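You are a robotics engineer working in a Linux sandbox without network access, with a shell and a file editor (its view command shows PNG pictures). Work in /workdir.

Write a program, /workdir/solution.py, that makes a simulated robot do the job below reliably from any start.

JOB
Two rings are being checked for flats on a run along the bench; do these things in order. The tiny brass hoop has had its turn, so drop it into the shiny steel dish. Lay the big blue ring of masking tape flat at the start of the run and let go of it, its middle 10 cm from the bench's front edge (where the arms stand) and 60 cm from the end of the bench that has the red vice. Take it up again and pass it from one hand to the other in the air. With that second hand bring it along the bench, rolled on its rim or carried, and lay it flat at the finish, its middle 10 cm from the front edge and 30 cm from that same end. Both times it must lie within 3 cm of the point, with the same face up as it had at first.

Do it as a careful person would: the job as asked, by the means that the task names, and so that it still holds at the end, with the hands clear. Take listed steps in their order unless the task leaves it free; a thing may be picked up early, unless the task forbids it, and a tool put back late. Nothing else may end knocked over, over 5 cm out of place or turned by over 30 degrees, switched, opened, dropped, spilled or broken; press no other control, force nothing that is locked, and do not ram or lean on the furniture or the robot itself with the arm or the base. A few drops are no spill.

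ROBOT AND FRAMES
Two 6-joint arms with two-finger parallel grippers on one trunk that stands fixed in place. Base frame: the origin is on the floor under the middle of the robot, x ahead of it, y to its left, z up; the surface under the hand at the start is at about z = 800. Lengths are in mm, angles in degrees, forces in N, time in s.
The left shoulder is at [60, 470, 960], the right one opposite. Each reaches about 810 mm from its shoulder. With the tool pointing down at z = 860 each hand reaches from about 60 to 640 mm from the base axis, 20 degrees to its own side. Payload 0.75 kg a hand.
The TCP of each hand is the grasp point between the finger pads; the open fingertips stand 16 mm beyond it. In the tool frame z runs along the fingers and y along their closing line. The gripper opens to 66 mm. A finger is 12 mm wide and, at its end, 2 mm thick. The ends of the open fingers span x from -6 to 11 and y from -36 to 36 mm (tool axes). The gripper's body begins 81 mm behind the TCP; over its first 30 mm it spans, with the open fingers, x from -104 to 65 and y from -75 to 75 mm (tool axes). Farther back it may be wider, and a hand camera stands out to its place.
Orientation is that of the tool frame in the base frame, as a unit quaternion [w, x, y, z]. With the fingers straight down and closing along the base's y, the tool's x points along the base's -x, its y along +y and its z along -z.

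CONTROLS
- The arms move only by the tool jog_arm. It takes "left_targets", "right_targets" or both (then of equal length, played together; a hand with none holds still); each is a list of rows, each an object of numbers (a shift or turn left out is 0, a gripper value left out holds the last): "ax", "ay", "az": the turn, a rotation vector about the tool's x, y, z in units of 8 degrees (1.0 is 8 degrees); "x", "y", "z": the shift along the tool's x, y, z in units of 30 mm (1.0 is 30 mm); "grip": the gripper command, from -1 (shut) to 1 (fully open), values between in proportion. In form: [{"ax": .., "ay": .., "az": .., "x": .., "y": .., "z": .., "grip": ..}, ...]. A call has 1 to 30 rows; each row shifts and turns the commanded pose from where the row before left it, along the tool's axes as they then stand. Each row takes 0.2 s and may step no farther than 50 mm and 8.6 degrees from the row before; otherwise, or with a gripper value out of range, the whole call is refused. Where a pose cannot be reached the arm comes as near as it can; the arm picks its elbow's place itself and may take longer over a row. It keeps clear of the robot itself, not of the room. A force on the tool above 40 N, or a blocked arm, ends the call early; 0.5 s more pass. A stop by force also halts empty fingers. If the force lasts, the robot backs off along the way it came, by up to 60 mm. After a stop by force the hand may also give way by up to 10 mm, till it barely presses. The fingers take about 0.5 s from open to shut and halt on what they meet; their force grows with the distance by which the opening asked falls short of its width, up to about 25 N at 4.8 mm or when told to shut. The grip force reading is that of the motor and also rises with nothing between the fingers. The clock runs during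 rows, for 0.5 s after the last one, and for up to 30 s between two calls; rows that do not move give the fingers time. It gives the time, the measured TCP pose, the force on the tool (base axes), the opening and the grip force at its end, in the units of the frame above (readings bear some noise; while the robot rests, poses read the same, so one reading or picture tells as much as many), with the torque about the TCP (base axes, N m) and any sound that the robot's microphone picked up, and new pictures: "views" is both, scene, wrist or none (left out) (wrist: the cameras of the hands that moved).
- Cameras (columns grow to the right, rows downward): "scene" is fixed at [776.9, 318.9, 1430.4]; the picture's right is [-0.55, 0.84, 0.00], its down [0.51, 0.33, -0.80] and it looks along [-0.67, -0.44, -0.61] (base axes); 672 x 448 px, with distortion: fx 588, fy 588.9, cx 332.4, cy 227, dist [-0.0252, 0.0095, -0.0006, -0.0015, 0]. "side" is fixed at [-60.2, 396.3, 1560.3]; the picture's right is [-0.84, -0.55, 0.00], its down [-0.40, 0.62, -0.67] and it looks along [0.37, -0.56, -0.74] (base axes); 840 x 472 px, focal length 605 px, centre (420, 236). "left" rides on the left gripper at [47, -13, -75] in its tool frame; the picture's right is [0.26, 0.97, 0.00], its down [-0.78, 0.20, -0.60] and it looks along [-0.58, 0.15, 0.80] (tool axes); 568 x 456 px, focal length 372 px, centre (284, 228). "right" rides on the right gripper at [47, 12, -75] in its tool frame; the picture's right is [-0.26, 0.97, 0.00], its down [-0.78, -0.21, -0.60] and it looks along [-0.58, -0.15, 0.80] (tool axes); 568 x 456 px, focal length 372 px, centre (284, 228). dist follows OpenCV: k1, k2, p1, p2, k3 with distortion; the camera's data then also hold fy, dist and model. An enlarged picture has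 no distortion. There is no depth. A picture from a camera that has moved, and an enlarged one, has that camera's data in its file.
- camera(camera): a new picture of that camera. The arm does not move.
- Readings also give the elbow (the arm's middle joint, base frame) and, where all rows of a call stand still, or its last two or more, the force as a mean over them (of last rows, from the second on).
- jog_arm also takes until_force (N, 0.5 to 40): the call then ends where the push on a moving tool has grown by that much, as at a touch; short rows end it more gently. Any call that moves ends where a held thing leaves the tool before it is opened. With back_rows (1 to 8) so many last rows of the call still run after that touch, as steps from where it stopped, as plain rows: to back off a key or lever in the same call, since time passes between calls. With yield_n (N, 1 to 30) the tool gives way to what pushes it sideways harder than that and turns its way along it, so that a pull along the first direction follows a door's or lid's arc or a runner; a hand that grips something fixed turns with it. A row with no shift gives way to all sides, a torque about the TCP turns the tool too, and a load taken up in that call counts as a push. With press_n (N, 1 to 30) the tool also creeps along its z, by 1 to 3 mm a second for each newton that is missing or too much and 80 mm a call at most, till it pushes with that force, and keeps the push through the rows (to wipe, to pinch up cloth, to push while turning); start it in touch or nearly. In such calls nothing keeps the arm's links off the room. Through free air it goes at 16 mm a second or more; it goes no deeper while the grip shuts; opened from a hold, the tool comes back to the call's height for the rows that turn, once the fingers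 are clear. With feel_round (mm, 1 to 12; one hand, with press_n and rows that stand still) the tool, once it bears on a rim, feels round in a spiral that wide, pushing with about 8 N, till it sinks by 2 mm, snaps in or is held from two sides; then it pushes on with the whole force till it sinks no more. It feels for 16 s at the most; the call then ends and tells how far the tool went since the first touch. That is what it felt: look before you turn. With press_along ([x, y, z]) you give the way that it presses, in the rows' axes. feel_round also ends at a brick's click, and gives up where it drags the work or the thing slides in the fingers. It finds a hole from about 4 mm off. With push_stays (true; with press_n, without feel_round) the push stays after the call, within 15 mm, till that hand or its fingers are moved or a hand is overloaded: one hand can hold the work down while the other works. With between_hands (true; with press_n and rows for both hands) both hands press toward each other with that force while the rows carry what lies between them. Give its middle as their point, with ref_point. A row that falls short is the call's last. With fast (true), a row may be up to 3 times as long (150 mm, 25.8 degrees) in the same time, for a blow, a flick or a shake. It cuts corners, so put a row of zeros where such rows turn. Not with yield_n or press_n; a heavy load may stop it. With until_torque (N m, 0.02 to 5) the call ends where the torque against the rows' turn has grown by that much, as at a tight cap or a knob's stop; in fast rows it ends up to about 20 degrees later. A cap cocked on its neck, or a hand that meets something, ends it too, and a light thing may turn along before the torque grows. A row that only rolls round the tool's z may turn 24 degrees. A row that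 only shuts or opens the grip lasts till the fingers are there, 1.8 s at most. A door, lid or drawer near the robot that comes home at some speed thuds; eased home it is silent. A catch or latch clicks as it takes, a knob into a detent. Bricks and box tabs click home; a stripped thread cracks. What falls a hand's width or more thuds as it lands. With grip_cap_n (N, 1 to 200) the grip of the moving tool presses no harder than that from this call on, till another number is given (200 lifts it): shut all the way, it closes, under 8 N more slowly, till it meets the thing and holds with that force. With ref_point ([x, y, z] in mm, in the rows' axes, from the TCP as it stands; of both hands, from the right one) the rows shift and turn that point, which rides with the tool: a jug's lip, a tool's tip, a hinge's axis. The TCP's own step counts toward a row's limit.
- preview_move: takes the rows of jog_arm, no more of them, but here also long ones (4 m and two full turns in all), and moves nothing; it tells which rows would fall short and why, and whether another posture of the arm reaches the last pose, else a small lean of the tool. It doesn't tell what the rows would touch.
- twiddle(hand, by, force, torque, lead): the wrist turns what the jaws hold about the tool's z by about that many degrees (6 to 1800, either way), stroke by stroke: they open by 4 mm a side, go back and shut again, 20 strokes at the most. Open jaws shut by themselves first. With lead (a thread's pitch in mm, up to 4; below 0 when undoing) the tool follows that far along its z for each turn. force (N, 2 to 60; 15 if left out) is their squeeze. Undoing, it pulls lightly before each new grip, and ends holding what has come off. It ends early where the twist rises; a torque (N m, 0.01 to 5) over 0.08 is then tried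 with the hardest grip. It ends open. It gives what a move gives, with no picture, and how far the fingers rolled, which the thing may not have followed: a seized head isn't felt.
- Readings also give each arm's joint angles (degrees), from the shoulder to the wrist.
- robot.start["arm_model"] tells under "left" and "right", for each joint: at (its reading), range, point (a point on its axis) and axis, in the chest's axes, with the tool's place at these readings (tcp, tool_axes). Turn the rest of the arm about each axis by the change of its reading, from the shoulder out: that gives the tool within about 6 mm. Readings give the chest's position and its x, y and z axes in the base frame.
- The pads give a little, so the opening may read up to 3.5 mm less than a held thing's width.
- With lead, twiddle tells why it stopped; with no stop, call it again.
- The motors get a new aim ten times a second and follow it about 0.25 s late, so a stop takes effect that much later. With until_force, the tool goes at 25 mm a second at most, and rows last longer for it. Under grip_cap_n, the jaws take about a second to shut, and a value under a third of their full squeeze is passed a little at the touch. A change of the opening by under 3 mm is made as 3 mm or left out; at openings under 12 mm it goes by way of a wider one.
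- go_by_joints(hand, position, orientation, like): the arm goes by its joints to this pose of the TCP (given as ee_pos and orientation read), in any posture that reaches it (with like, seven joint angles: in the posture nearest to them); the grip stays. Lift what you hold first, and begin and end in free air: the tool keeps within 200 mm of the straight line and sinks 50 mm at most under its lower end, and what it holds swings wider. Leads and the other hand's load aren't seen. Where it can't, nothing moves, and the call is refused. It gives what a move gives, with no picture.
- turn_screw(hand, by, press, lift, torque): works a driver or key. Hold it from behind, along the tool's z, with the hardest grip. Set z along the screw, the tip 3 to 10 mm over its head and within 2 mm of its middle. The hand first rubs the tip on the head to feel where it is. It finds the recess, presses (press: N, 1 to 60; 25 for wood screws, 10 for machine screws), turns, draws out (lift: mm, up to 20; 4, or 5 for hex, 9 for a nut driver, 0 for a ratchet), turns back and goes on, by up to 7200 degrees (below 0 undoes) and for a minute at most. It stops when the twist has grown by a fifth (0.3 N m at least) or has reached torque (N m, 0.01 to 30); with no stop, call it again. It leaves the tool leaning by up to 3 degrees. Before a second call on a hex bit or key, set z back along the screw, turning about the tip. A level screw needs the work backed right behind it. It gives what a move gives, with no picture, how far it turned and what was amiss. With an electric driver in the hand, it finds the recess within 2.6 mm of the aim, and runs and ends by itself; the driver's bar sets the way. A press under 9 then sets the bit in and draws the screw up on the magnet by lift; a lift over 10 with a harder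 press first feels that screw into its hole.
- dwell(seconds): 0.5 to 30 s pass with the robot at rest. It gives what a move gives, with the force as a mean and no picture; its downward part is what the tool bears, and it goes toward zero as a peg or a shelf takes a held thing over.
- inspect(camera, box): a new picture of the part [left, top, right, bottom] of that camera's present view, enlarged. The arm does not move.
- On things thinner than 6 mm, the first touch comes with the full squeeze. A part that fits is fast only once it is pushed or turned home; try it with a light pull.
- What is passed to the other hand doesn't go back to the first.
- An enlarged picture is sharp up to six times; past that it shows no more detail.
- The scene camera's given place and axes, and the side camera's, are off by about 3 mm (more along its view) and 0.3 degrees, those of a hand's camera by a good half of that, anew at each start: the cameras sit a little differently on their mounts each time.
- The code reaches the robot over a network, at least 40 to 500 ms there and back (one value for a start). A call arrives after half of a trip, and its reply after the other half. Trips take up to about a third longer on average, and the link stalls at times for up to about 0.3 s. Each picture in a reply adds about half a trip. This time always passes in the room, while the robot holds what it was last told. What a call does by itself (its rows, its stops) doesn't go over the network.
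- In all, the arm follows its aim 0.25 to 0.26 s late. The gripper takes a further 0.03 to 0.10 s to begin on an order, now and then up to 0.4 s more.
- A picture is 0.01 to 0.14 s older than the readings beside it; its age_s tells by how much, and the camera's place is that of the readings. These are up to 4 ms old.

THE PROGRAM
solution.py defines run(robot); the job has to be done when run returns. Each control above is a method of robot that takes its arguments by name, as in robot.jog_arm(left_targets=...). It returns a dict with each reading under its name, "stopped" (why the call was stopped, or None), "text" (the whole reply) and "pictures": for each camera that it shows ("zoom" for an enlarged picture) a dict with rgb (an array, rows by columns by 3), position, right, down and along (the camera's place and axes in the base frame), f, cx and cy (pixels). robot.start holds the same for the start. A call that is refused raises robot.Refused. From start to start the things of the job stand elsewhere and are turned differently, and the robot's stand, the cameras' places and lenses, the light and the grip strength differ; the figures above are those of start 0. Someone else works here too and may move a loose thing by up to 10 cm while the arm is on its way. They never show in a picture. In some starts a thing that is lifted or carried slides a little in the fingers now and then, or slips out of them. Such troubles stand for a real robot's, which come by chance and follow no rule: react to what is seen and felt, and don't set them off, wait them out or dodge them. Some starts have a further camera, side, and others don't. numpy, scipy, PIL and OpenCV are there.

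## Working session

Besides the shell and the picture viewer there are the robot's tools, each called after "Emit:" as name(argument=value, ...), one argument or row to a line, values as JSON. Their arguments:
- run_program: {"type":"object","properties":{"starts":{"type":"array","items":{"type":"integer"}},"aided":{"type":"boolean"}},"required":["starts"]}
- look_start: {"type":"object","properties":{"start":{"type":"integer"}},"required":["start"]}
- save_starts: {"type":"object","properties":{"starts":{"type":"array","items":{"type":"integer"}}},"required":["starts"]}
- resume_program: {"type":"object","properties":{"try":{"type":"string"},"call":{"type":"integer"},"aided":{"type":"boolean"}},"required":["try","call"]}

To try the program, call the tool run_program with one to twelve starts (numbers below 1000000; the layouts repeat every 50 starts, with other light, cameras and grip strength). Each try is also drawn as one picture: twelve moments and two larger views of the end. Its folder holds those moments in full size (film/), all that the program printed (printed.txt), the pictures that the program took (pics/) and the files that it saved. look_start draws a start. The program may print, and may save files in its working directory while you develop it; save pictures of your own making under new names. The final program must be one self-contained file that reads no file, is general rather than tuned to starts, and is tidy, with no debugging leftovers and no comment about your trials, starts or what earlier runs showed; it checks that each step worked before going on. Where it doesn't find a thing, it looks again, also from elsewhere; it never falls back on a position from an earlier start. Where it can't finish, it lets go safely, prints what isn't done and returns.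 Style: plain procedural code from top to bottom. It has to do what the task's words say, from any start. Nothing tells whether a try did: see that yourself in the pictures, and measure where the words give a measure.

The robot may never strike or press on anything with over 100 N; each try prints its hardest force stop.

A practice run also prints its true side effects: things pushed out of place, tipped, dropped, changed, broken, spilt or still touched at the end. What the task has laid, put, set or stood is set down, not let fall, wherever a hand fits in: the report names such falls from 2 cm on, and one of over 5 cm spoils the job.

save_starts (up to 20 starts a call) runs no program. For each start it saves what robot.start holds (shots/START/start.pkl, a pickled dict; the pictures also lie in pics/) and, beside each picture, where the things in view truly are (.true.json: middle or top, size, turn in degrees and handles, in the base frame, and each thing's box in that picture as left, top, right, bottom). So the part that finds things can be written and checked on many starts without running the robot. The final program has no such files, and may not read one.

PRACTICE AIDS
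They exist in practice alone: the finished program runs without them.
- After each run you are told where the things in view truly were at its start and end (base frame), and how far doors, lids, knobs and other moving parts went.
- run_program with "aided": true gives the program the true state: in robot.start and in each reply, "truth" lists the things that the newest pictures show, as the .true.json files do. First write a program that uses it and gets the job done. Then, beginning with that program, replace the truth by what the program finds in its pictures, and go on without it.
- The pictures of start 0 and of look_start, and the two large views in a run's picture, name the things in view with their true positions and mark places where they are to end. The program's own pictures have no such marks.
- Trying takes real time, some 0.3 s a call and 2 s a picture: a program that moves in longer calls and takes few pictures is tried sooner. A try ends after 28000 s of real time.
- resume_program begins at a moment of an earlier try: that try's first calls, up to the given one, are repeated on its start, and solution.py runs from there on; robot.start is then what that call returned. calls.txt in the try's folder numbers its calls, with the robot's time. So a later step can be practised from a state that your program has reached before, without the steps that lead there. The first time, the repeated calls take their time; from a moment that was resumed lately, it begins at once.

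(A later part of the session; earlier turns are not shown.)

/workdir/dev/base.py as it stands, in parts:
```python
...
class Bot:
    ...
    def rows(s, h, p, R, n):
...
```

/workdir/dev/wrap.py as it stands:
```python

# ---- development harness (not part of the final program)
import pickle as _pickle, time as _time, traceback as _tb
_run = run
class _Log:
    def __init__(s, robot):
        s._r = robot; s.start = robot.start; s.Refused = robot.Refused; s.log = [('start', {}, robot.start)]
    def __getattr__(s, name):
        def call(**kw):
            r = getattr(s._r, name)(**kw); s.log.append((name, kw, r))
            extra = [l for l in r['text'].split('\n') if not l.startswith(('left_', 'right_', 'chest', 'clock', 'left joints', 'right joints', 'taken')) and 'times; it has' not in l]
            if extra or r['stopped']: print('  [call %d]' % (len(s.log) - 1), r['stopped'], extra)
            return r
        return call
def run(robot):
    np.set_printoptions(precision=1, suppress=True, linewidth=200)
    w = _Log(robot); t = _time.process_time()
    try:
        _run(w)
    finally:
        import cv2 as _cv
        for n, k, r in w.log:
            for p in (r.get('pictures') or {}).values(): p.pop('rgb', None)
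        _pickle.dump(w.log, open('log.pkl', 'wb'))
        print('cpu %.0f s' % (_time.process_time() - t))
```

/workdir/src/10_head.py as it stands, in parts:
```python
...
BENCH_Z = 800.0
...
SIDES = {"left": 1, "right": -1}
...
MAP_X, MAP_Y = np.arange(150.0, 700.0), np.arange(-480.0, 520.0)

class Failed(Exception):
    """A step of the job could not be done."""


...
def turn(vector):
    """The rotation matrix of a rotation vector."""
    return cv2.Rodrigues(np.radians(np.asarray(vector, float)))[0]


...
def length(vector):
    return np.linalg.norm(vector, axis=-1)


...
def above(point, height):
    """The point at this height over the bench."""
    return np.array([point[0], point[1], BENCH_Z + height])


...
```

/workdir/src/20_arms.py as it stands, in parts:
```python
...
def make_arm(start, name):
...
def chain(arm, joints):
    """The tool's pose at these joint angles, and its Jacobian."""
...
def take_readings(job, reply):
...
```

```bash
cd /workdir
cat > src/30_views.py <<'E'

# ---------------------------------------------------------------- pictures

def make_view(job, camera, picture):
    """A picture with its camera's reported place; a hand's is kept in the tool's frame."""
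    left, _, right = np.linalg.svd([picture["right"], picture["down"], picture["along"]])
    view = SimpleNamespace(camera=camera, rgb=picture["rgb"].astype(np.float32), f=picture["f"],
                           centre=np.array([picture["cx"], picture["cy"]]) - 0.5,
                           origin=np.array(picture["position"], float), axes=left @ right)
    if camera in SIDES:
        view.joints = job.arms[camera].joints
        tcp, tool, _ = chain(job.arms[camera], view.joints)
        view.origin, view.axes = tool.T @ (view.origin - tcp), view.axes @ tool
    return view


def camera_pose(job, view):
    """Where the camera of a view truly was: its place, and its axes as rows."""
    if view.camera not in SIDES:
        error = job.camera_errors[view.camera]
        return view.origin + error[:3], view.axes @ turn(error[3:]).T
    arm = job.arms[view.camera]
    tcp, tool, _ = chain(arm, view.joints + arm.error[:6])
    return tcp + arm.error[6:9] + tool @ (view.origin + arm.error[9:]), view.axes @ tool.T


def project(job, view, points):
    origin, axes = camera_pose(job, view)
    local = (points - origin) @ axes.T
    return view.centre + view.f * local[..., :2] / np.maximum(local[..., 2:], 1e-3)


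def on_plane(job, view, pixels, height=0.0):
    """The points at this height over the bench that the pixels show."""
    origin, axes = camera_pose(job, view)
    rays = (pixels - view.centre) / view.f @ axes[:2] + axes[2]
    return origin + rays * (BENCH_Z + height - origin[2]) / rays[..., 2:]


def colours_at(job, view, points):
    """The colours that a view shows at a table of points; nan outside the picture."""
    pixels = np.clip(project(job, view, points), -9, 9999).astype(np.float32)
    return cv2.remap(view.rgb, pixels, None, cv2.INTER_LINEAR, borderValue=(np.nan,) * 3)


def flatten(job, view, xs, ys, height=0.0):
    """The view from straight above, on a grid of rows xs and columns ys; nan where not seen."""
    origin, axes = camera_pose(job, view)
    step = xs[1] - xs[0]
    corner = above((xs[0], ys[0]), height) - origin
    lens = np.array([[view.f, 0, view.centre[0]], [0, view.f, view.centre[1]], [0, 0, 1]])
    warp = lens @ axes @ np.array([[0, step, 0], [step, 0, 0], corner]).T
    flat = cv2.warpPerspective(view.rgb, warp, (len(ys), len(xs)), borderValue=(np.nan,) * 3,
                               flags=cv2.INTER_LINEAR | cv2.WARP_INVERSE_MAP)
    flat[warp[2, 0] * np.arange(len(ys)) + warp[2, 1] * np.arange(len(xs))[:, None] + warp[2, 2] < 1] = np.nan
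    return flat


def enlarge(job, camera, box):
    reply = job.robot.inspect(camera=camera, box=[int(edge) for edge in box])
    return make_view(job, camera, reply["pictures"]["zoom"])


def look(job, camera, point=None, radius=0.0):
    """A new view, enlarged on a ball round the point if one is given; None if that is out of sight."""
    whole = job.first_views[camera]
    size = np.array(whole.rgb.shape[1::-1])
    if point is None:
        return enlarge(job, camera, [0, 0, *size])
    if camera in SIDES:
        whole = SimpleNamespace(**{**vars(whole), "joints": job.arms[camera].joints})
    origin, axes = camera_pose(job, whole)
    middle = project(job, whole, point)
    span = max(whole.f * radius * length(point - origin) / max((point - origin) @ axes[2], 1) ** 2, size[1] / 12)
    low, high = np.maximum(middle - span, 0), np.minimum(middle + span, size)
    return enlarge(job, camera, [*low, *high]) if (high - low).min() > min(span, size[1] / 2) else None


def survey(job, camera):
    """Enlarged views of all that a fixed camera sees of the front of the bench."""
    whole = job.first_views[camera]
    size = np.array(whole.rgb.shape[1::-1])
    pixels = project(job, whole, np.array([above((x, y), 0) for x in range(190, 580, 20) for y in range(-380, 400, 20)]))
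    boxes = [(size * 0.32 * [i, j], size * (0.32 * np.array([i, j]) + 0.36)) for i in range(3) for j in range(3)]
    return [enlarge(job, camera, [*low, *high]) for low, high in boxes
            if ((pixels > low) & (pixels < high)).all(1).sum() > 15]


def join(job, views):
    """One view of the bench from above, put together from views of one fixed camera."""
    rgb = np.full((len(MAP_X), len(MAP_Y), 3), np.nan, np.float32)
    for view in views:
        rgb = np.where(np.isnan(rgb), flatten(job, softened(view), MAP_X, MAP_Y), rgb)
    origin, axes = camera_pose(job, views[0])
    return SimpleNamespace(camera=views[0].camera, rgb=rgb, f=origin[2] - BENCH_Z,
                           centre=np.array([origin[1] - MAP_Y[0], origin[0] - MAP_X[0]]), origin=views[0].origin,
                           axes=np.array([[0, 1, 0], [1, 0, 0], [0, 0, -1]]) @ axes.T @ views[0].axes)


def blur(image, sigma):
    return cv2.GaussianBlur(image, (0, 0), sigma)


def softened(view):
    return SimpleNamespace(**{**vars(view), "rgb": blur(view.rgb, 0.7)})


def is_wood(rgb):
    red, green, blue = np.moveaxis(rgb, -1, 0)
    return (red > 70) & (red > 1.2 * blue) & (green > 0.6 * red) & (green < 0.94 * red)

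E
cat > src/40_calib.py <<'E'

# ---------------------------------------------------------------- calibration by the wood's grain

def grain(job, view):
    """The grain of the bench as a view shows it on the map, and where it shows bare wood.

    The first channel holds the streaks, the second what is left without them: that tells
    the place along the streaks.
    """
    flat = np.nan_to_num(flatten(job, view, MAP_X, MAP_Y))
    wood = cv2.erode(is_wood(blur(flat, 1.0)).astype(np.float32), np.ones((5, 5)))
    shade = np.log(flat.sum(-1) + 30) * wood
    streaks = (blur(shade, 0.8) / (blur(wood, 0.8) + 1e-6) - blur(shade, 4) / (blur(wood, 4) + 1e-6)) * wood
    specks = (streaks - cv2.blur(streaks, (21, 1)) / (cv2.blur(wood, (21, 1)) + 1e-3)) * wood
    channels = [part / (np.sqrt(blur(part * part, 6) / (blur(wood, 6) + 1e-3)) + 0.001) for part in (streaks, specks)]
    return np.dstack(channels), cv2.blur(wood, (41, 41)) * wood > 0.6


def match(job, view, sheet, reach):
    """A link between a view and a fixed camera's sheet: pairs of pixels that show the same grain."""
    features, bare = grain(job, view)
    origin = camera_pose(job, view)[0]
    padded = np.pad(sheet.features, ((reach[0],) * 2, (reach[1],) * 2, (0, 0)))
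    pitch = 14 if view.camera in SIDES else 24
    pairs = []
    for row, column in np.argwhere((bare & sheet.bare)[20:-20:pitch, 20:-20:pitch]) * pitch:
        place = above((MAP_X[row + 20], MAP_Y[column + 20]), 0)
        if view.camera in SIDES and length(place - origin) > 2 * (origin[2] - BENCH_Z):
            continue
        score = cv2.matchTemplate(padded[row:row + 41 + 2 * reach[0], column:column + 41 + 2 * reach[1]],
                                  features[row:row + 41, column:column + 41], cv2.TM_CCORR_NORMED)
        pairs.append([place, place + np.r_[peak_of(score) - reach, 0]])
    pairs = np.reshape(pairs, (-1, 2, 3))
    return SimpleNamespace(view=view, sheet=sheet, here=project(job, view, pairs[:, 0]),
                           there=project(job, sheet, pairs[:, 1]))


def peak_of(score):
    """The place of a table's highest value, to a fraction of a cell."""
    row, column = np.unravel_index(np.argmax(score), score.shape)
    place = np.array([row, column], float)
    for k, line in enumerate((score[max(row - 1, 0):row + 2, column], score[row, max(column - 1, 0):column + 2])):
        if len(line) == 3:
            place[k] += 0.5 * (line[0] - line[2]) / (line[0] - 2 * line[1] + line[2] - 1e-9)
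    return place


def misfit(job, link):
    return (on_plane(job, link.view, link.here) - on_plane(job, link.sheet, link.there))[:, :2]


def adjust(job, links, cameras, scales):
    """Fit the errors of the named cameras and arms so that linked pixels meet on the bench."""
    errors = [job.arms[name].error if name in SIDES else job.camera_errors[name] for name in cameras]
    spreads = np.concatenate([ARM_SPREAD if name in SIDES else CAMERA_SPREAD for name in cameras])

    def residuals(values, scale):
        for error, part in zip(errors, np.split(values * spreads, np.cumsum([len(e) for e in errors]))):
            error[:] = part
        gaps = np.concatenate([misfit(job, link) * [1.0, 0.5] for link in links]).ravel()
        return np.r_[np.sign(gaps) * np.sqrt(np.log1p((gaps / scale) ** 2)) * 0.3, values]

    values = np.concatenate(errors) / spreads
    for scale in scales:
        values = least_squares(residuals, values, args=(scale,), max_nfev=15, ftol=1e-4).x
    residuals(values, 1.0)


def refresh(job):
    for sheet in job.sheets:
        sheet.features, sheet.bare = grain(job, sheet)


def register(job, view, sheets, guesses):
    """Links of a view with the sheets, sought from each guess of its camera's errors in turn."""
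    error = job.arms[view.camera].error if view.camera in SIDES else job.camera_errors[view.camera]
    before = error.copy()
    known = [link for link in job.links if link.view.camera == view.camera]
    for guess in guesses:
        error[:] = guess
        for reach, scales in (((30, 30), (8, 3, 1)), ((10, 30), (2, 0.7)), ((8, 12), (0.7, 0.4))):
            links = [match(job, view, sheet, reach) for sheet in sheets]
            adjust(job, known + links, [view.camera], scales)
        agree = np.concatenate([length(misfit(job, link)) < 1.5 for link in links])
        print('   reg', view.camera, agree.sum(), len(agree), error)
        if agree.sum() > max(30, 0.4 * len(agree)):
            return links
    error[:] = before
    return []

E
python3 - <<'E'
s=open('/workdir/src/10_head.py').read()
s=s.replace('''

class Failed''','''
# How far off the readings may be.  An arm: six joints, its foot, its camera's mount.
ARM_SPREAD = np.array([0.8, 0.4, 0.4, 3.0, 3.0, 3.0, 8.0, 8.0, 6.0, 1.5, 1.5, 1.5])
CAMERA_SPREAD = np.array([3.0, 3.0, 3.0, 0.25, 0.25, 0.25])


class Failed''')
open('/workdir/src/10_head.py','w').write(s)
E
cat > dev/off.py <<'E'
import glob, json, pickle, sys, time, os
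import cv2, numpy as np
np.set_printoptions(precision=1, suppress=True, linewidth=200)
for f in sorted(glob.glob('/workdir/src/*.py')): exec(compile(open(f).read(), f, 'exec'))
def load(run):
    log = pickle.load(open(run + '/log.pkl', 'rb'))
    files = sorted(glob.glob(run + '/pics/*.png'), key=lambda f: int(os.path.basename(f).split('_')[0]))
    first = [f for f in files if os.path.basename(f).startswith('000_')]; rest = [f for f in files if f not in first]
    rd = lambda f: cv2.imread(f)[..., ::-1].copy()
    for c, p in log[0][2]['pictures'].items(): p['rgb'] = rd(run + '/pics/000_%s.png' % c)
    for n, k, r in log[1:]:
        for c, p in (r.get('pictures') or {}).items():
            p['file'] = rest.pop(0); p['rgb'] = rd(p['file'])
    return log
def mkjob(start):
    job = SimpleNamespace(robot=None, arms={n: make_arm(start, n) for n in SIDES}, links=[])
    take_readings(job, start)
    job.camera_errors = {c: np.zeros(6) for c in start['pictures'] if c not in SIDES}
    job.first_views = {c: make_view(job, c, p) for c, p in start['pictures'].items()}
    return job
def views_of(job, log):
    out = []
    for i, (n, k, r) in enumerate(log):
        if i == 0: continue
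        if 'left_ee_pos' in r: take_readings(job, r)
        for c, p in (r.get('pictures') or {}).items():
            v = make_view(job, k.get('camera', c), p); v.file = p['file']; v.call = i; v.truth = r.get('truth'); out.append(v)
    return out
def truth_of(run):
    n = int(run.split('start')[-1].split('_')[0]) % 50; T = {}
    for f in glob.glob(f'/workdir/shots/{n}/pics/*.true.json'):
        for t in json.load(open(f))['things']: T[t['name']] = np.array(t.get('centre', t.get('top')))
    return T
def wr(f, im): cv2.imwrite(f, np.clip(np.nan_to_num(im), 0, 255).astype(np.uint8)[..., ::-1] if im.ndim == 3 else np.clip(np.nan_to_num(im), 0, 255).astype(np.uint8))
E
cat > dev/t1.py <<'E'
exec(open('/workdir/dev/off.py').read())
cv2.setNumThreads(1)
for run in sys.argv[1:]:
    t=time.time();print(run)
    log=load(run);job=mkjob(log[0][2]);V=views_of(job,log)
    job.sheets=[join(job,[v for v in V if v.camera==c]) for c in job.camera_errors]
    refresh(job)
    if len(job.sheets)>1:
        job.links+=register(job,job.sheets[1],job.sheets[:1],[np.zeros(6)])
        adjust(job,job.links,list(job.camera_errors),(0.4,));refresh(job)
    for h in SIDES:
        for v in V:
            if v.camera==h:
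                job.links+=register(job,softened(v),job.sheets,[job.arms[h].error.copy()])
    adjust(job,job.links,list(job.camera_errors)+list(SIDES),(0.4,0.4))
    print(job.camera_errors,[a.error for a in job.arms.values()])
    print([np.median(abs(misfit(job,l)),0) for l in job.links if len(l.here)],'%.0fs'%(time.time()-t))
    pickle.dump((job.camera_errors,{h:a.error for h,a in job.arms.items()}),open(run+'/cal.pkl','wb'))
E
OMP_NUM_THREADS=1 python3 dev/t1.py runs/005_start{0,18,17}
```

```text
runs/005_start0
   reg side 279 281 [-3.7  2.4  4.6  0.1  0.2 -0.1]
   reg left 571 617 [ 0.2  0.1  0.  -3.6  1.6 -0.1  0.5 -4.8 -1.3 -0.1 -0.1  0.1]
   reg left 457 503 [ 0.6  0.1  0.2 -3.6  1.6  0.4  2.1 -3.7 -0.4 -0.8  0.7  0.3]
   reg left 466 488 [ 0.9  0.1  0.3 -3.6  1.4  0.7  4.1 -1.3  1.2 -1.  -0.9  1.5]
   reg left 420 456 [ 0.9  0.1  0.3 -3.6  1.5  0.7  4.2 -1.3  0.9 -0.9 -0.9  1.2]
   reg left 41 42 [ 1.1 -0.   0.4 -3.6  1.4  0.9  6.4 -0.4  0.1 -0.7 -1.   0.7]
   reg right 473 646 [ 0.2  0.1 -0.  -1.   0.9 -2.3  2.4  3.7  0.3 -0.1  0.  -0. ]
   reg right 481 510 [ 0.4 -0.1 -0.1 -1.   1.1 -2.   3.3  2.5 -1.3 -1.2  0.  -0.1]
   reg right 400 436 [ 0.4 -0.1 -0.2 -1.1  1.3 -2.1  2.4  3.4 -2.3 -1.3 -0.4 -0.1]
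   reg right 345 404 [ 0.4 -0.2 -0.2 -1.1  1.3 -2.   2.8  3.1 -1.9 -1.6 -0.   0.6]
{'scene': array([-1.2, -0.4, -0.4, -0. , -0.2,  0.1]), 'side': array([ 0. ,  0.5,  2. ,  0.1,  0.2, -0. ])} [array([ 1.2, -0.1,  0.4, -3.6,  1.4,  0.9,  5.7, -1.8, -0. , -0.7, -1. ,  0.6]), array([ 0.5, -0.2, -0.2, -1.1,  1.3, -2. ,  2.5,  1. , -1.6, -1.5, -0. ,  0.3])]
[array([0.1, 0.1]), array([0.1, 0.2]), array([0.1, 0.3]), array([0.1, 0.3]), array([0.1, 0.3]), array([0.1, 0.2]), array([0.1, 0.2]), array([0.1, 0.3]), array([0.1, 0.2]), array([0.4, 0.3]), array([0.1, 0.4]), array([0.1, 0.4]), array([0.1, 0.2]), array([0.1, 0.1]), array([0.1, 0.3]), array([0.1, 0.2]), array([0.1, 0.3]), array([0.1, 0.3])] 18s
runs/005_start18
   reg side 407 470 [-3.2 -2.1  2.6  0.  -0.1 -0.3]
   reg left 1164 1364 [ 0.4  0.  -0.  -3.4  0.9  1.5 -5.  -7.5  0.3 -0.  -0.3 -0. ]
   reg left 767 862 [ 0.9 -0.2 -0.2 -3.4  1.4  1.9 -2.1 -5.4 -2.8 -0.7 -1.1 -0.3]
   reg left 390 480 [ 1.1 -0.1 -0.1 -3.4  1.2  2.1 -0.4 -3.4 -1.6 -0.5 -2.1 -0.5]
   reg left 498 680 [ 1.  -0.1 -0.1 -3.3  1.2  2.  -1.  -3.7 -1.5 -0.5 -1.7 -0.4]
   reg left 214 326 [ 1.  -0.1 -0.1 -3.4  1.2  1.9 -1.5 -4.1 -1.2 -0.5 -1.7 -0.2]
   reg right 907 1247 [ 0.1 -0.   0.  -0.4 -0.4  1.9 -5.  -1.  -0.2  0.2  0.1  0. ]
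   reg right 523 762 [ 0.6  0.2 -0.2 -0.4 -0.5  2.4 -2.5 -2.7  0.9  1.2 -0.7  0.4]
   reg right 334 451 [ 0.4  0.1 -0.3 -0.4 -0.3  2.3 -4.1 -1.   0.   1.1 -1.4  0.6]
   reg right 419 660 [ 0.3  0.2 -0.3 -0.4 -0.3  2.2 -4.6 -0.6 -0.2  1.3 -1.7  0.2]
{'scene': array([-1. ,  1.3, -2.2,  0.1, -0. , -0.1]), 'side': array([ 1.6, -0.8, -0.3,  0.1, -0. , -0.1])} [array([ 1. , -0.1, -0.1, -3.3,  1.2,  1.9, -0.4, -3.7, -0.9, -0.7, -1.7,  0.1]), array([ 0.3,  0.2, -0.3, -0.4, -0.3,  2.2, -3.6, -0.5, -0. ,  1.1, -1.7,  0.6])]
[array([0.1, 0.2]), array([0.1, 0.2]), array([0.1, 0.2]), array([0.1, 0.2]), array([0.1, 0.2]), array([0.1, 0.2]), array([0.1, 0.3]), array([0.2, 0.4]), array([0.1, 0.3]), array([0.1, 0.4]), array([0.1, 0.4]), array([0.2, 0.6]), array([0.1, 0.6]), array([0.1, 0.5]), array([0.1, 0.4]), array([0.1, 0.3]), array([0.1, 0.3]), array([0.1, 0.6]), array([0.1, 0.5])] 26s
runs/005_start17
   reg side 215 249 [11.6  2.7  2.6 -0.  -0.2  0.1]
   reg left 726 838 [ 0.1  0.2  0.1 -2.4  0.6 -3.1  4.5 -4.6 -4.8 -0.2 -0.   0.3]
   reg left 531 562 [ 0.8 -0.   0.4 -2.4  0.6 -2.5  6.6 -4.2 -4.3 -1.5  1.7  0.8]
   reg left 505 544 [ 0.9  0.   0.3 -2.4  0.6 -2.4  8.5 -0.9 -0.9 -1.6 -0.8  4.5]
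   reg left 397 475 [ 0.9  0.   0.3 -2.3  0.6 -2.4  8.3 -1.  -0.8 -1.6 -0.6  4.6]
   reg left 217 242 [ 0.9 -0.   0.3 -2.3  0.6 -2.5  8.2 -1.2 -0.7 -1.5 -0.6  4.6]
   reg right 628 804 [-0.6 -0.   0.   2.8 -0.3  2.3  5.3 -4.7 -0.3 -0.1 -0.2  0. ]
   reg right 440 511 [-0.5 -0.2 -0.1  2.8  0.   2.4  5.9 -4.2 -1.5 -0.4 -1.2  0.5]
   reg right 393 459 [-0.8 -0.2 -0.2  2.8  0.2  2.1  3.4 -1.5 -2.3 -0.5 -2.6  0.3]
   reg right 341 473 [-0.8 -0.3 -0.1  2.8  0.1  2.1  3.6 -1.5 -2.4 -0.4 -2.6  0.4]
{'scene': array([-3.2, -0.9,  1.2,  0. ,  0.3,  0.1]), 'side': array([ 1.9,  1.3,  0.5,  0. , -0.1,  0.2])} [array([ 0.8,  0. ,  0.2, -2.4,  0.6, -2.5,  5.9, -0.7, -0.6, -1.5, -0.7,  4.4]), array([-0.7, -0.2, -0.2,  2.8,  0.1,  2.1,  3.1, -1.7, -2.4, -0.1, -2.6, -0.4])]
[array([0.1, 0.3]), array([0.1, 0.5]), array([0.1, 0.1]), array([0.1, 0.3]), array([0.1, 0.1]), array([0.1, 0.3]), array([0.1, 0.1]), array([0.1, 0.5]), array([0.1, 0.2]), array([0.1, 0.4]), array([0. , 0.2]), array([0.1, 0.4]), array([0.1, 0.3]), array([0.1, 0.4]), array([0.1, 0.3]), array([0.1, 0.3]), array([0.1, 0.2]), array([0.1, 0.5]), array([0.1, 0.5])] 21s
```

```bash
cd /workdir && ls -la . src dev && cat src/10_head.py src/20_arms.py
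```

```text
.:
total 60
drwxr-xr-x  9 agent agent  4096 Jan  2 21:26 .
drwxr-xr-x 22 root  root   4096 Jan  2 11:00 ..
drwxr-xr-x  2 agent agent  4096 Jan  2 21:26 dev
-rw-r--r--  1 agent agent   657 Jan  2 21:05 mont.py
drwxr-xr-x  2 agent agent  4096 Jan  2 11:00 pics
drwxr-xr-x 19 agent agent  4096 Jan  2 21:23 runs
drwxr-xr-x 22 agent agent  4096 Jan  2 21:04 shots
-rw-r--r--  1 agent agent 11898 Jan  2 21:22 solution.py
drwxr-xr-x  2 agent agent  4096 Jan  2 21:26 src
drwxr-xr-x  3 agent agent  4096 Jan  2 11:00 start0
-rw-r--r--  1 agent agent   824 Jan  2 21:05 summ.py
drwxr-xr-x  2 agent agent  4096 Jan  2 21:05 v

dev:
total 260
drwxr-xr-x 2 agent agent   4096 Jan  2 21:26 .
drwxr-xr-x 9 agent agent   4096 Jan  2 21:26 ..
-rw-r--r-- 1 agent agent    657 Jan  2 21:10 a1.py
-rw-r--r-- 1 agent agent   1698 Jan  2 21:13 a2.py
-rw-r--r-- 1 agent agent    922 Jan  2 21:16 a3.py
-rw-r--r-- 1 agent agent   1168 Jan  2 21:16 a4.py
-rw-r--r-- 1 agent agent   2824 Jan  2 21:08 base.py
-rw-r--r-- 1 agent agent   1123 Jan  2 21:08 e2.py
-rw-r--r-- 1 agent agent   1487 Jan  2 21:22 e3.py
-rw-r--r-- 1 agent agent   1921 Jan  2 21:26 off.py
-rw-r--r-- 1 agent agent   3615 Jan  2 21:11 reg.py
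-rw-r--r-- 1 agent agent 206284 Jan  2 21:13 reg_out.pkl
-rw-r--r-- 1 agent agent    955 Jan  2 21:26 t1.py
-rw-r--r-- 1 agent agent   1496 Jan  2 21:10 vis.py
-rw-r--r-- 1 agent agent   1133 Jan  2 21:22 wrap.py

src:
total 36
drwxr-xr-x 2 agent agent 4096 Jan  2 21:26 .
drwxr-xr-x 9 agent agent 4096 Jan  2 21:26 ..
-rw-r--r-- 1 agent agent 2710 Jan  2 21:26 10_head.py
-rw-r--r-- 1 agent agent 6799 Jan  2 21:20 20_arms.py
-rw-r--r-- 1 agent agent 5250 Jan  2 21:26 30_views.py
-rw-r--r-- 1 agent agent 4481 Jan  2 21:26 40_calib.py
"""Drop the brass hoop into the steel dish, then take the roll of tape along its run.

Lengths are in mm and angles in degrees, in the robot's base frame.  A pose is a pair
(point, rotation matrix); poses of a hand are those of the true hand, not of its reading.
"""
from types import SimpleNamespace

import cv2
import numpy as np
from scipy.optimize import least_squares

BENCH_Z = 800.0
UP = np.array([0.0, 0.0, 1.0])
DOWN = np.diag([-1.0, 1.0, -1.0])
JOINTS = [0, 1, 3, 4, 5, 6]
SIDES = {"left": 1, "right": -1}

# The job.
FROM_FRONT, START_FROM_END, FINISH_FROM_END = 100.0, 600.0, 300.0

# The things.
ROLL_OUTER, ROLL_BLUE, ROLL_INNER, ROLL_HEIGHT = 56.0, 41.0, 38.0, 25.0
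DISH_RADIUS, DISH_HEIGHT = 51.0, 29.0
HOOP_RADIUS, HOOP_HEIGHT = 6.0, 2.0

# The part of the bench's plane that is mapped, at 1 mm a pixel.
MAP_X, MAP_Y = np.arange(150.0, 700.0), np.arange(-480.0, 520.0)

# How far off the readings may be.  An arm: six joints, its foot, its camera's mount.
ARM_SPREAD = np.array([0.8, 0.4, 0.4, 3.0, 3.0, 3.0, 8.0, 8.0, 6.0, 1.5, 1.5, 1.5])
CAMERA_SPREAD = np.array([3.0, 3.0, 3.0, 0.25, 0.25, 0.25])


class Failed(Exception):
    """A step of the job could not be done."""


# ---------------------------------------------------------------- geometry

def turn(vector):
    """The rotation matrix of a rotation vector."""
    return cv2.Rodrigues(np.radians(np.asarray(vector, float)))[0]


def turn_of(matrix):
    """The rotation vector of a rotation matrix."""
    return np.degrees(cv2.Rodrigues(np.ascontiguousarray(matrix))[0].ravel())


def length(vector):
    return np.linalg.norm(vector, axis=-1)


def unit(vector):
    return vector / np.maximum(length(vector), 1e-9)[..., None]


def level(angle):
    """Level unit vectors at these angles from the base's x."""
    angle = np.radians(angle)
    return np.stack([np.cos(angle), np.sin(angle), 0 * angle], -1)


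def above(point, height):
    """The point at this height over the bench."""
    return np.array([point[0], point[1], BENCH_Z + height])


def tipped(axis):
    """The smallest rotation that takes the upright to this axis."""
    normal = np.cross(UP, axis)
    return turn(unit(normal) * np.degrees(np.arctan2(length(normal), axis[2])))


def facing(heading, lean=0.0):
    """A hand that points down, looks along the heading and leans its body that way."""
    return turn(UP * heading) @ DOWN @ turn([0, lean, 0])


def heading_of(arm, rotation):
    """The heading of a hand, wound into the range that this arm's wrist allows."""
    upright = tipped(-rotation[:, 2]).T @ rotation
    middle = -40 * arm.sign
    return (np.degrees(np.arctan2(-upright[1, 0], -upright[0, 0])) - middle + 180) % 360 - 180 + middle


# ---------------------------------------------------------------- the arms

def make_arm(start, name):
    model = start["arm_model"][name]
    chest, axes = np.array(start["chest position"]), np.array(start["chest axes"])
    left, _, right = np.linalg.svd(np.array(model["tool_axes"]) @ axes)
    arm = SimpleNamespace(
        name=name, sign=SIDES[name],
        zero=np.array(model["at"])[JOINTS],
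        limits=np.array(model["range"])[JOINTS],
        points=np.array(model["point"])[JOINTS] @ axes + chest,
        axes=unit(np.array(model["axis"])[JOINTS] @ axes),
        tcp=np.array(model["tcp"]) @ axes + chest,
        tool=(left @ right).T,
        # How far the command has to lead each joint, going down and going up.
        lead=np.array([[-0.2, -1.2, -0.7, -0.2, -0.3, -0.2], [0.2, 0.8, 0.4, 0.2, 0.2, 0.2]]),
        # Errors of the readings: six joints, the arm's foot, the camera on its mount.
        error=np.zeros(12),
        # Where the camera sees the fingertips, from where they should be.
        tips=np.zeros(3))
    arm.joints = arm.zero
    arm.aim = chain(arm, arm.zero)[:2]
    return arm


def chain(arm, joints):
    """The tool's pose at these joint angles, and its Jacobian."""
    rotation, shift = np.eye(3), np.zeros(3)
    points, axes = np.empty((6, 3)), np.empty((6, 3))
    for k in range(6):
        points[k], axes[k] = rotation @ arm.points[k] + shift, rotation @ arm.axes[k]
        rotation = rotation @ turn(arm.axes[k] * (joints[k] - arm.zero[k]))
        shift = points[k] - rotation @ arm.points[k]
    tcp = rotation @ arm.tcp + shift
    return tcp, rotation @ arm.tool, np.hstack([np.radians(np.cross(axes, tcp - points)), axes]).T


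def solve(arm, point, rotation, joints):
    """The joint angles of a pose of the chain, sought from the given ones, or None."""
    for _ in range(30):
        tcp, tool, jacobian = chain(arm, joints)
        miss = np.r_[point - tcp, turn_of(rotation @ tool.T)]
        if np.abs(miss).max() < 0.02:
            return joints
        step = np.linalg.solve(jacobian.T @ jacobian + 1e-4 * np.eye(6), jacobian.T @ miss)
        joints = joints + step * min(1.0, 20.0 / np.abs(step).max())
    return None


def hand_pose(arm):
    """Where the hand truly is."""
    tcp, tool, _ = chain(arm, arm.joints + arm.error[:6])
    return tcp + arm.error[6:9] + tool @ (arm.error[9:] + arm.tips), tool


def readings_for(arm, point, rotation, near):
    """The joint readings at which the hand truly has this pose, or None."""
    tcp = point - arm.error[6:9] - rotation @ (arm.error[9:] + arm.tips)
    joints = solve(arm, tcp, rotation, near + arm.error[:6])
    return None if joints is None else joints - arm.error[:6]


def take_readings(job, reply):
    job.reply = reply
    for arm in job.arms.values():
        w, *vector = reply[arm.name + "_orientation"]
        rotation = turn(unit(np.array(vector)) * 2 * np.degrees(np.arctan2(length(vector), w)))
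        joints = np.array(reply[arm.name + "_joint angles"])[JOINTS]
        finer = solve(arm, np.array(reply[arm.name + "_ee_pos"]), rotation, joints)
        arm.joints = finer if finer is not None and np.abs(finer - joints).max() < 0.6 else joints
        arm.opening = reply[arm.name + "_opening"]


def jog(job, arm, rows, **options):
    """Play rows on one arm; False if the robot ended them early."""
    for first in range(0, len(rows), 30):
        reply = job.robot.jog_arm(**{arm.name + "_targets": rows[first:first + 30]}, **options)
        take_readings(job, reply)
        if reply["stopped"] or "out of reach" in reply["text"]:
            arm.aim = chain(arm, arm.joints)[:2]
            return False
    return True


def joint_path(arm, point, rotation, pace):
    """Joint readings, one a row, along a straight and eased way to the pose, or None."""
    here, now = hand_pose(arm)
    tilts = [turn_of(tipped(-matrix[:, 2])) for matrix in (now, rotation)]
    headings = [heading_of(arm, matrix) for matrix in (now, rotation)]
    swing = np.hypot(length(tilts[1] - tilts[0]), headings[1] - headings[0])
    count = int(np.pi / 2 * max(length(point - here), 4.0 * swing) / pace) + 2
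    path = [arm.joints]
    for part in (1 - np.cos(np.pi * np.arange(1, count + 1) / count)) / 2:
        between = turn(tilts[0] + part * (tilts[1] - tilts[0])) @ facing(np.interp(part, [0, 1], headings))
        path.append(readings_for(arm, here + part * (point - here), between, path[-1]))
        if path[-1] is None:
            return None


def move(job, arm, point, rotation, pace=24.0, free=True):
    """Move the hand straight to a pose, leading each joint by its friction.

    In free air, what a joint still lacks at the end is added to its lead.
    """
    path = joint_path(arm, point, rotation, pace)
    if path is None:
        raise Failed(f"the {arm.name} hand cannot reach {np.round(point)}")
    rows = []
    for before, joints in zip(path, path[1:]):
        rising = np.clip(0.5 + (joints - before) / (0.2 / len(path)), 0, 1)
        aim = chain(arm, joints + (1 - rising) * arm.lead[0] + rising * arm.lead[1])[:2]
        shift = arm.aim[1].T @ (aim[0] - arm.aim[0]) / 30
        swing = turn_of(arm.aim[1].T @ aim[1]) / 8
        parts = int(max(length(shift) / 1.5, length(swing))) + 1
        for k in range(parts):
            step = np.r_[turn(swing * 8 * k / parts).T @ shift, swing] / parts
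            rows.append(dict(zip(("x", "y", "z", "ax", "ay", "az"), step.tolist())))
        arm.aim = aim
    done = jog(job, arm, rows + [{}, {}])
    if done and free:
        lacking = np.clip(path[-1] - arm.joints, -1.0, 1.0)
        arm.lead = np.clip(arm.lead + lacking * np.clip([1.5 - 1.5 * rising, 1.5 * rising], 0, 1), -3.5, 3.5)
        arm.lead = np.sort(arm.lead, axis=0)
    return done


def settle(job, arm, point, rotation, within=1.2, pace=24.0):
    """Move to a pose and correct until the hand is there; False if a move was stopped."""
    for _ in range(6):
        if not move(job, arm, point, rotation, pace):
            return False
        here, now = hand_pose(arm)
        if length(point - here) < within and length(turn_of(rotation @ now.T)) < 0.6 * within:
            break
    return True


def set_opening(job, arm, opening, force=200.0):
    """Open the fingers to this width; at 0 they shut, with this force at the most."""
    jog(job, arm, [{"grip": opening / 33.0 - 1}, {}, {}, {}], grip_cap_n=force)


def park(job, arm):
    """Raise the hand and take it to its own side."""
    here, now = hand_pose(arm)
    if here[2] < BENCH_Z + 110:
        back = unit((arm.points[1] - here) * [1, 1, 0])
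        move(job, arm, above(here + 20 * back, 120), now)
    move(job, arm, np.array([300.0, 320.0 * arm.sign, BENCH_Z + 230]), facing(-30 * arm.sign))
```

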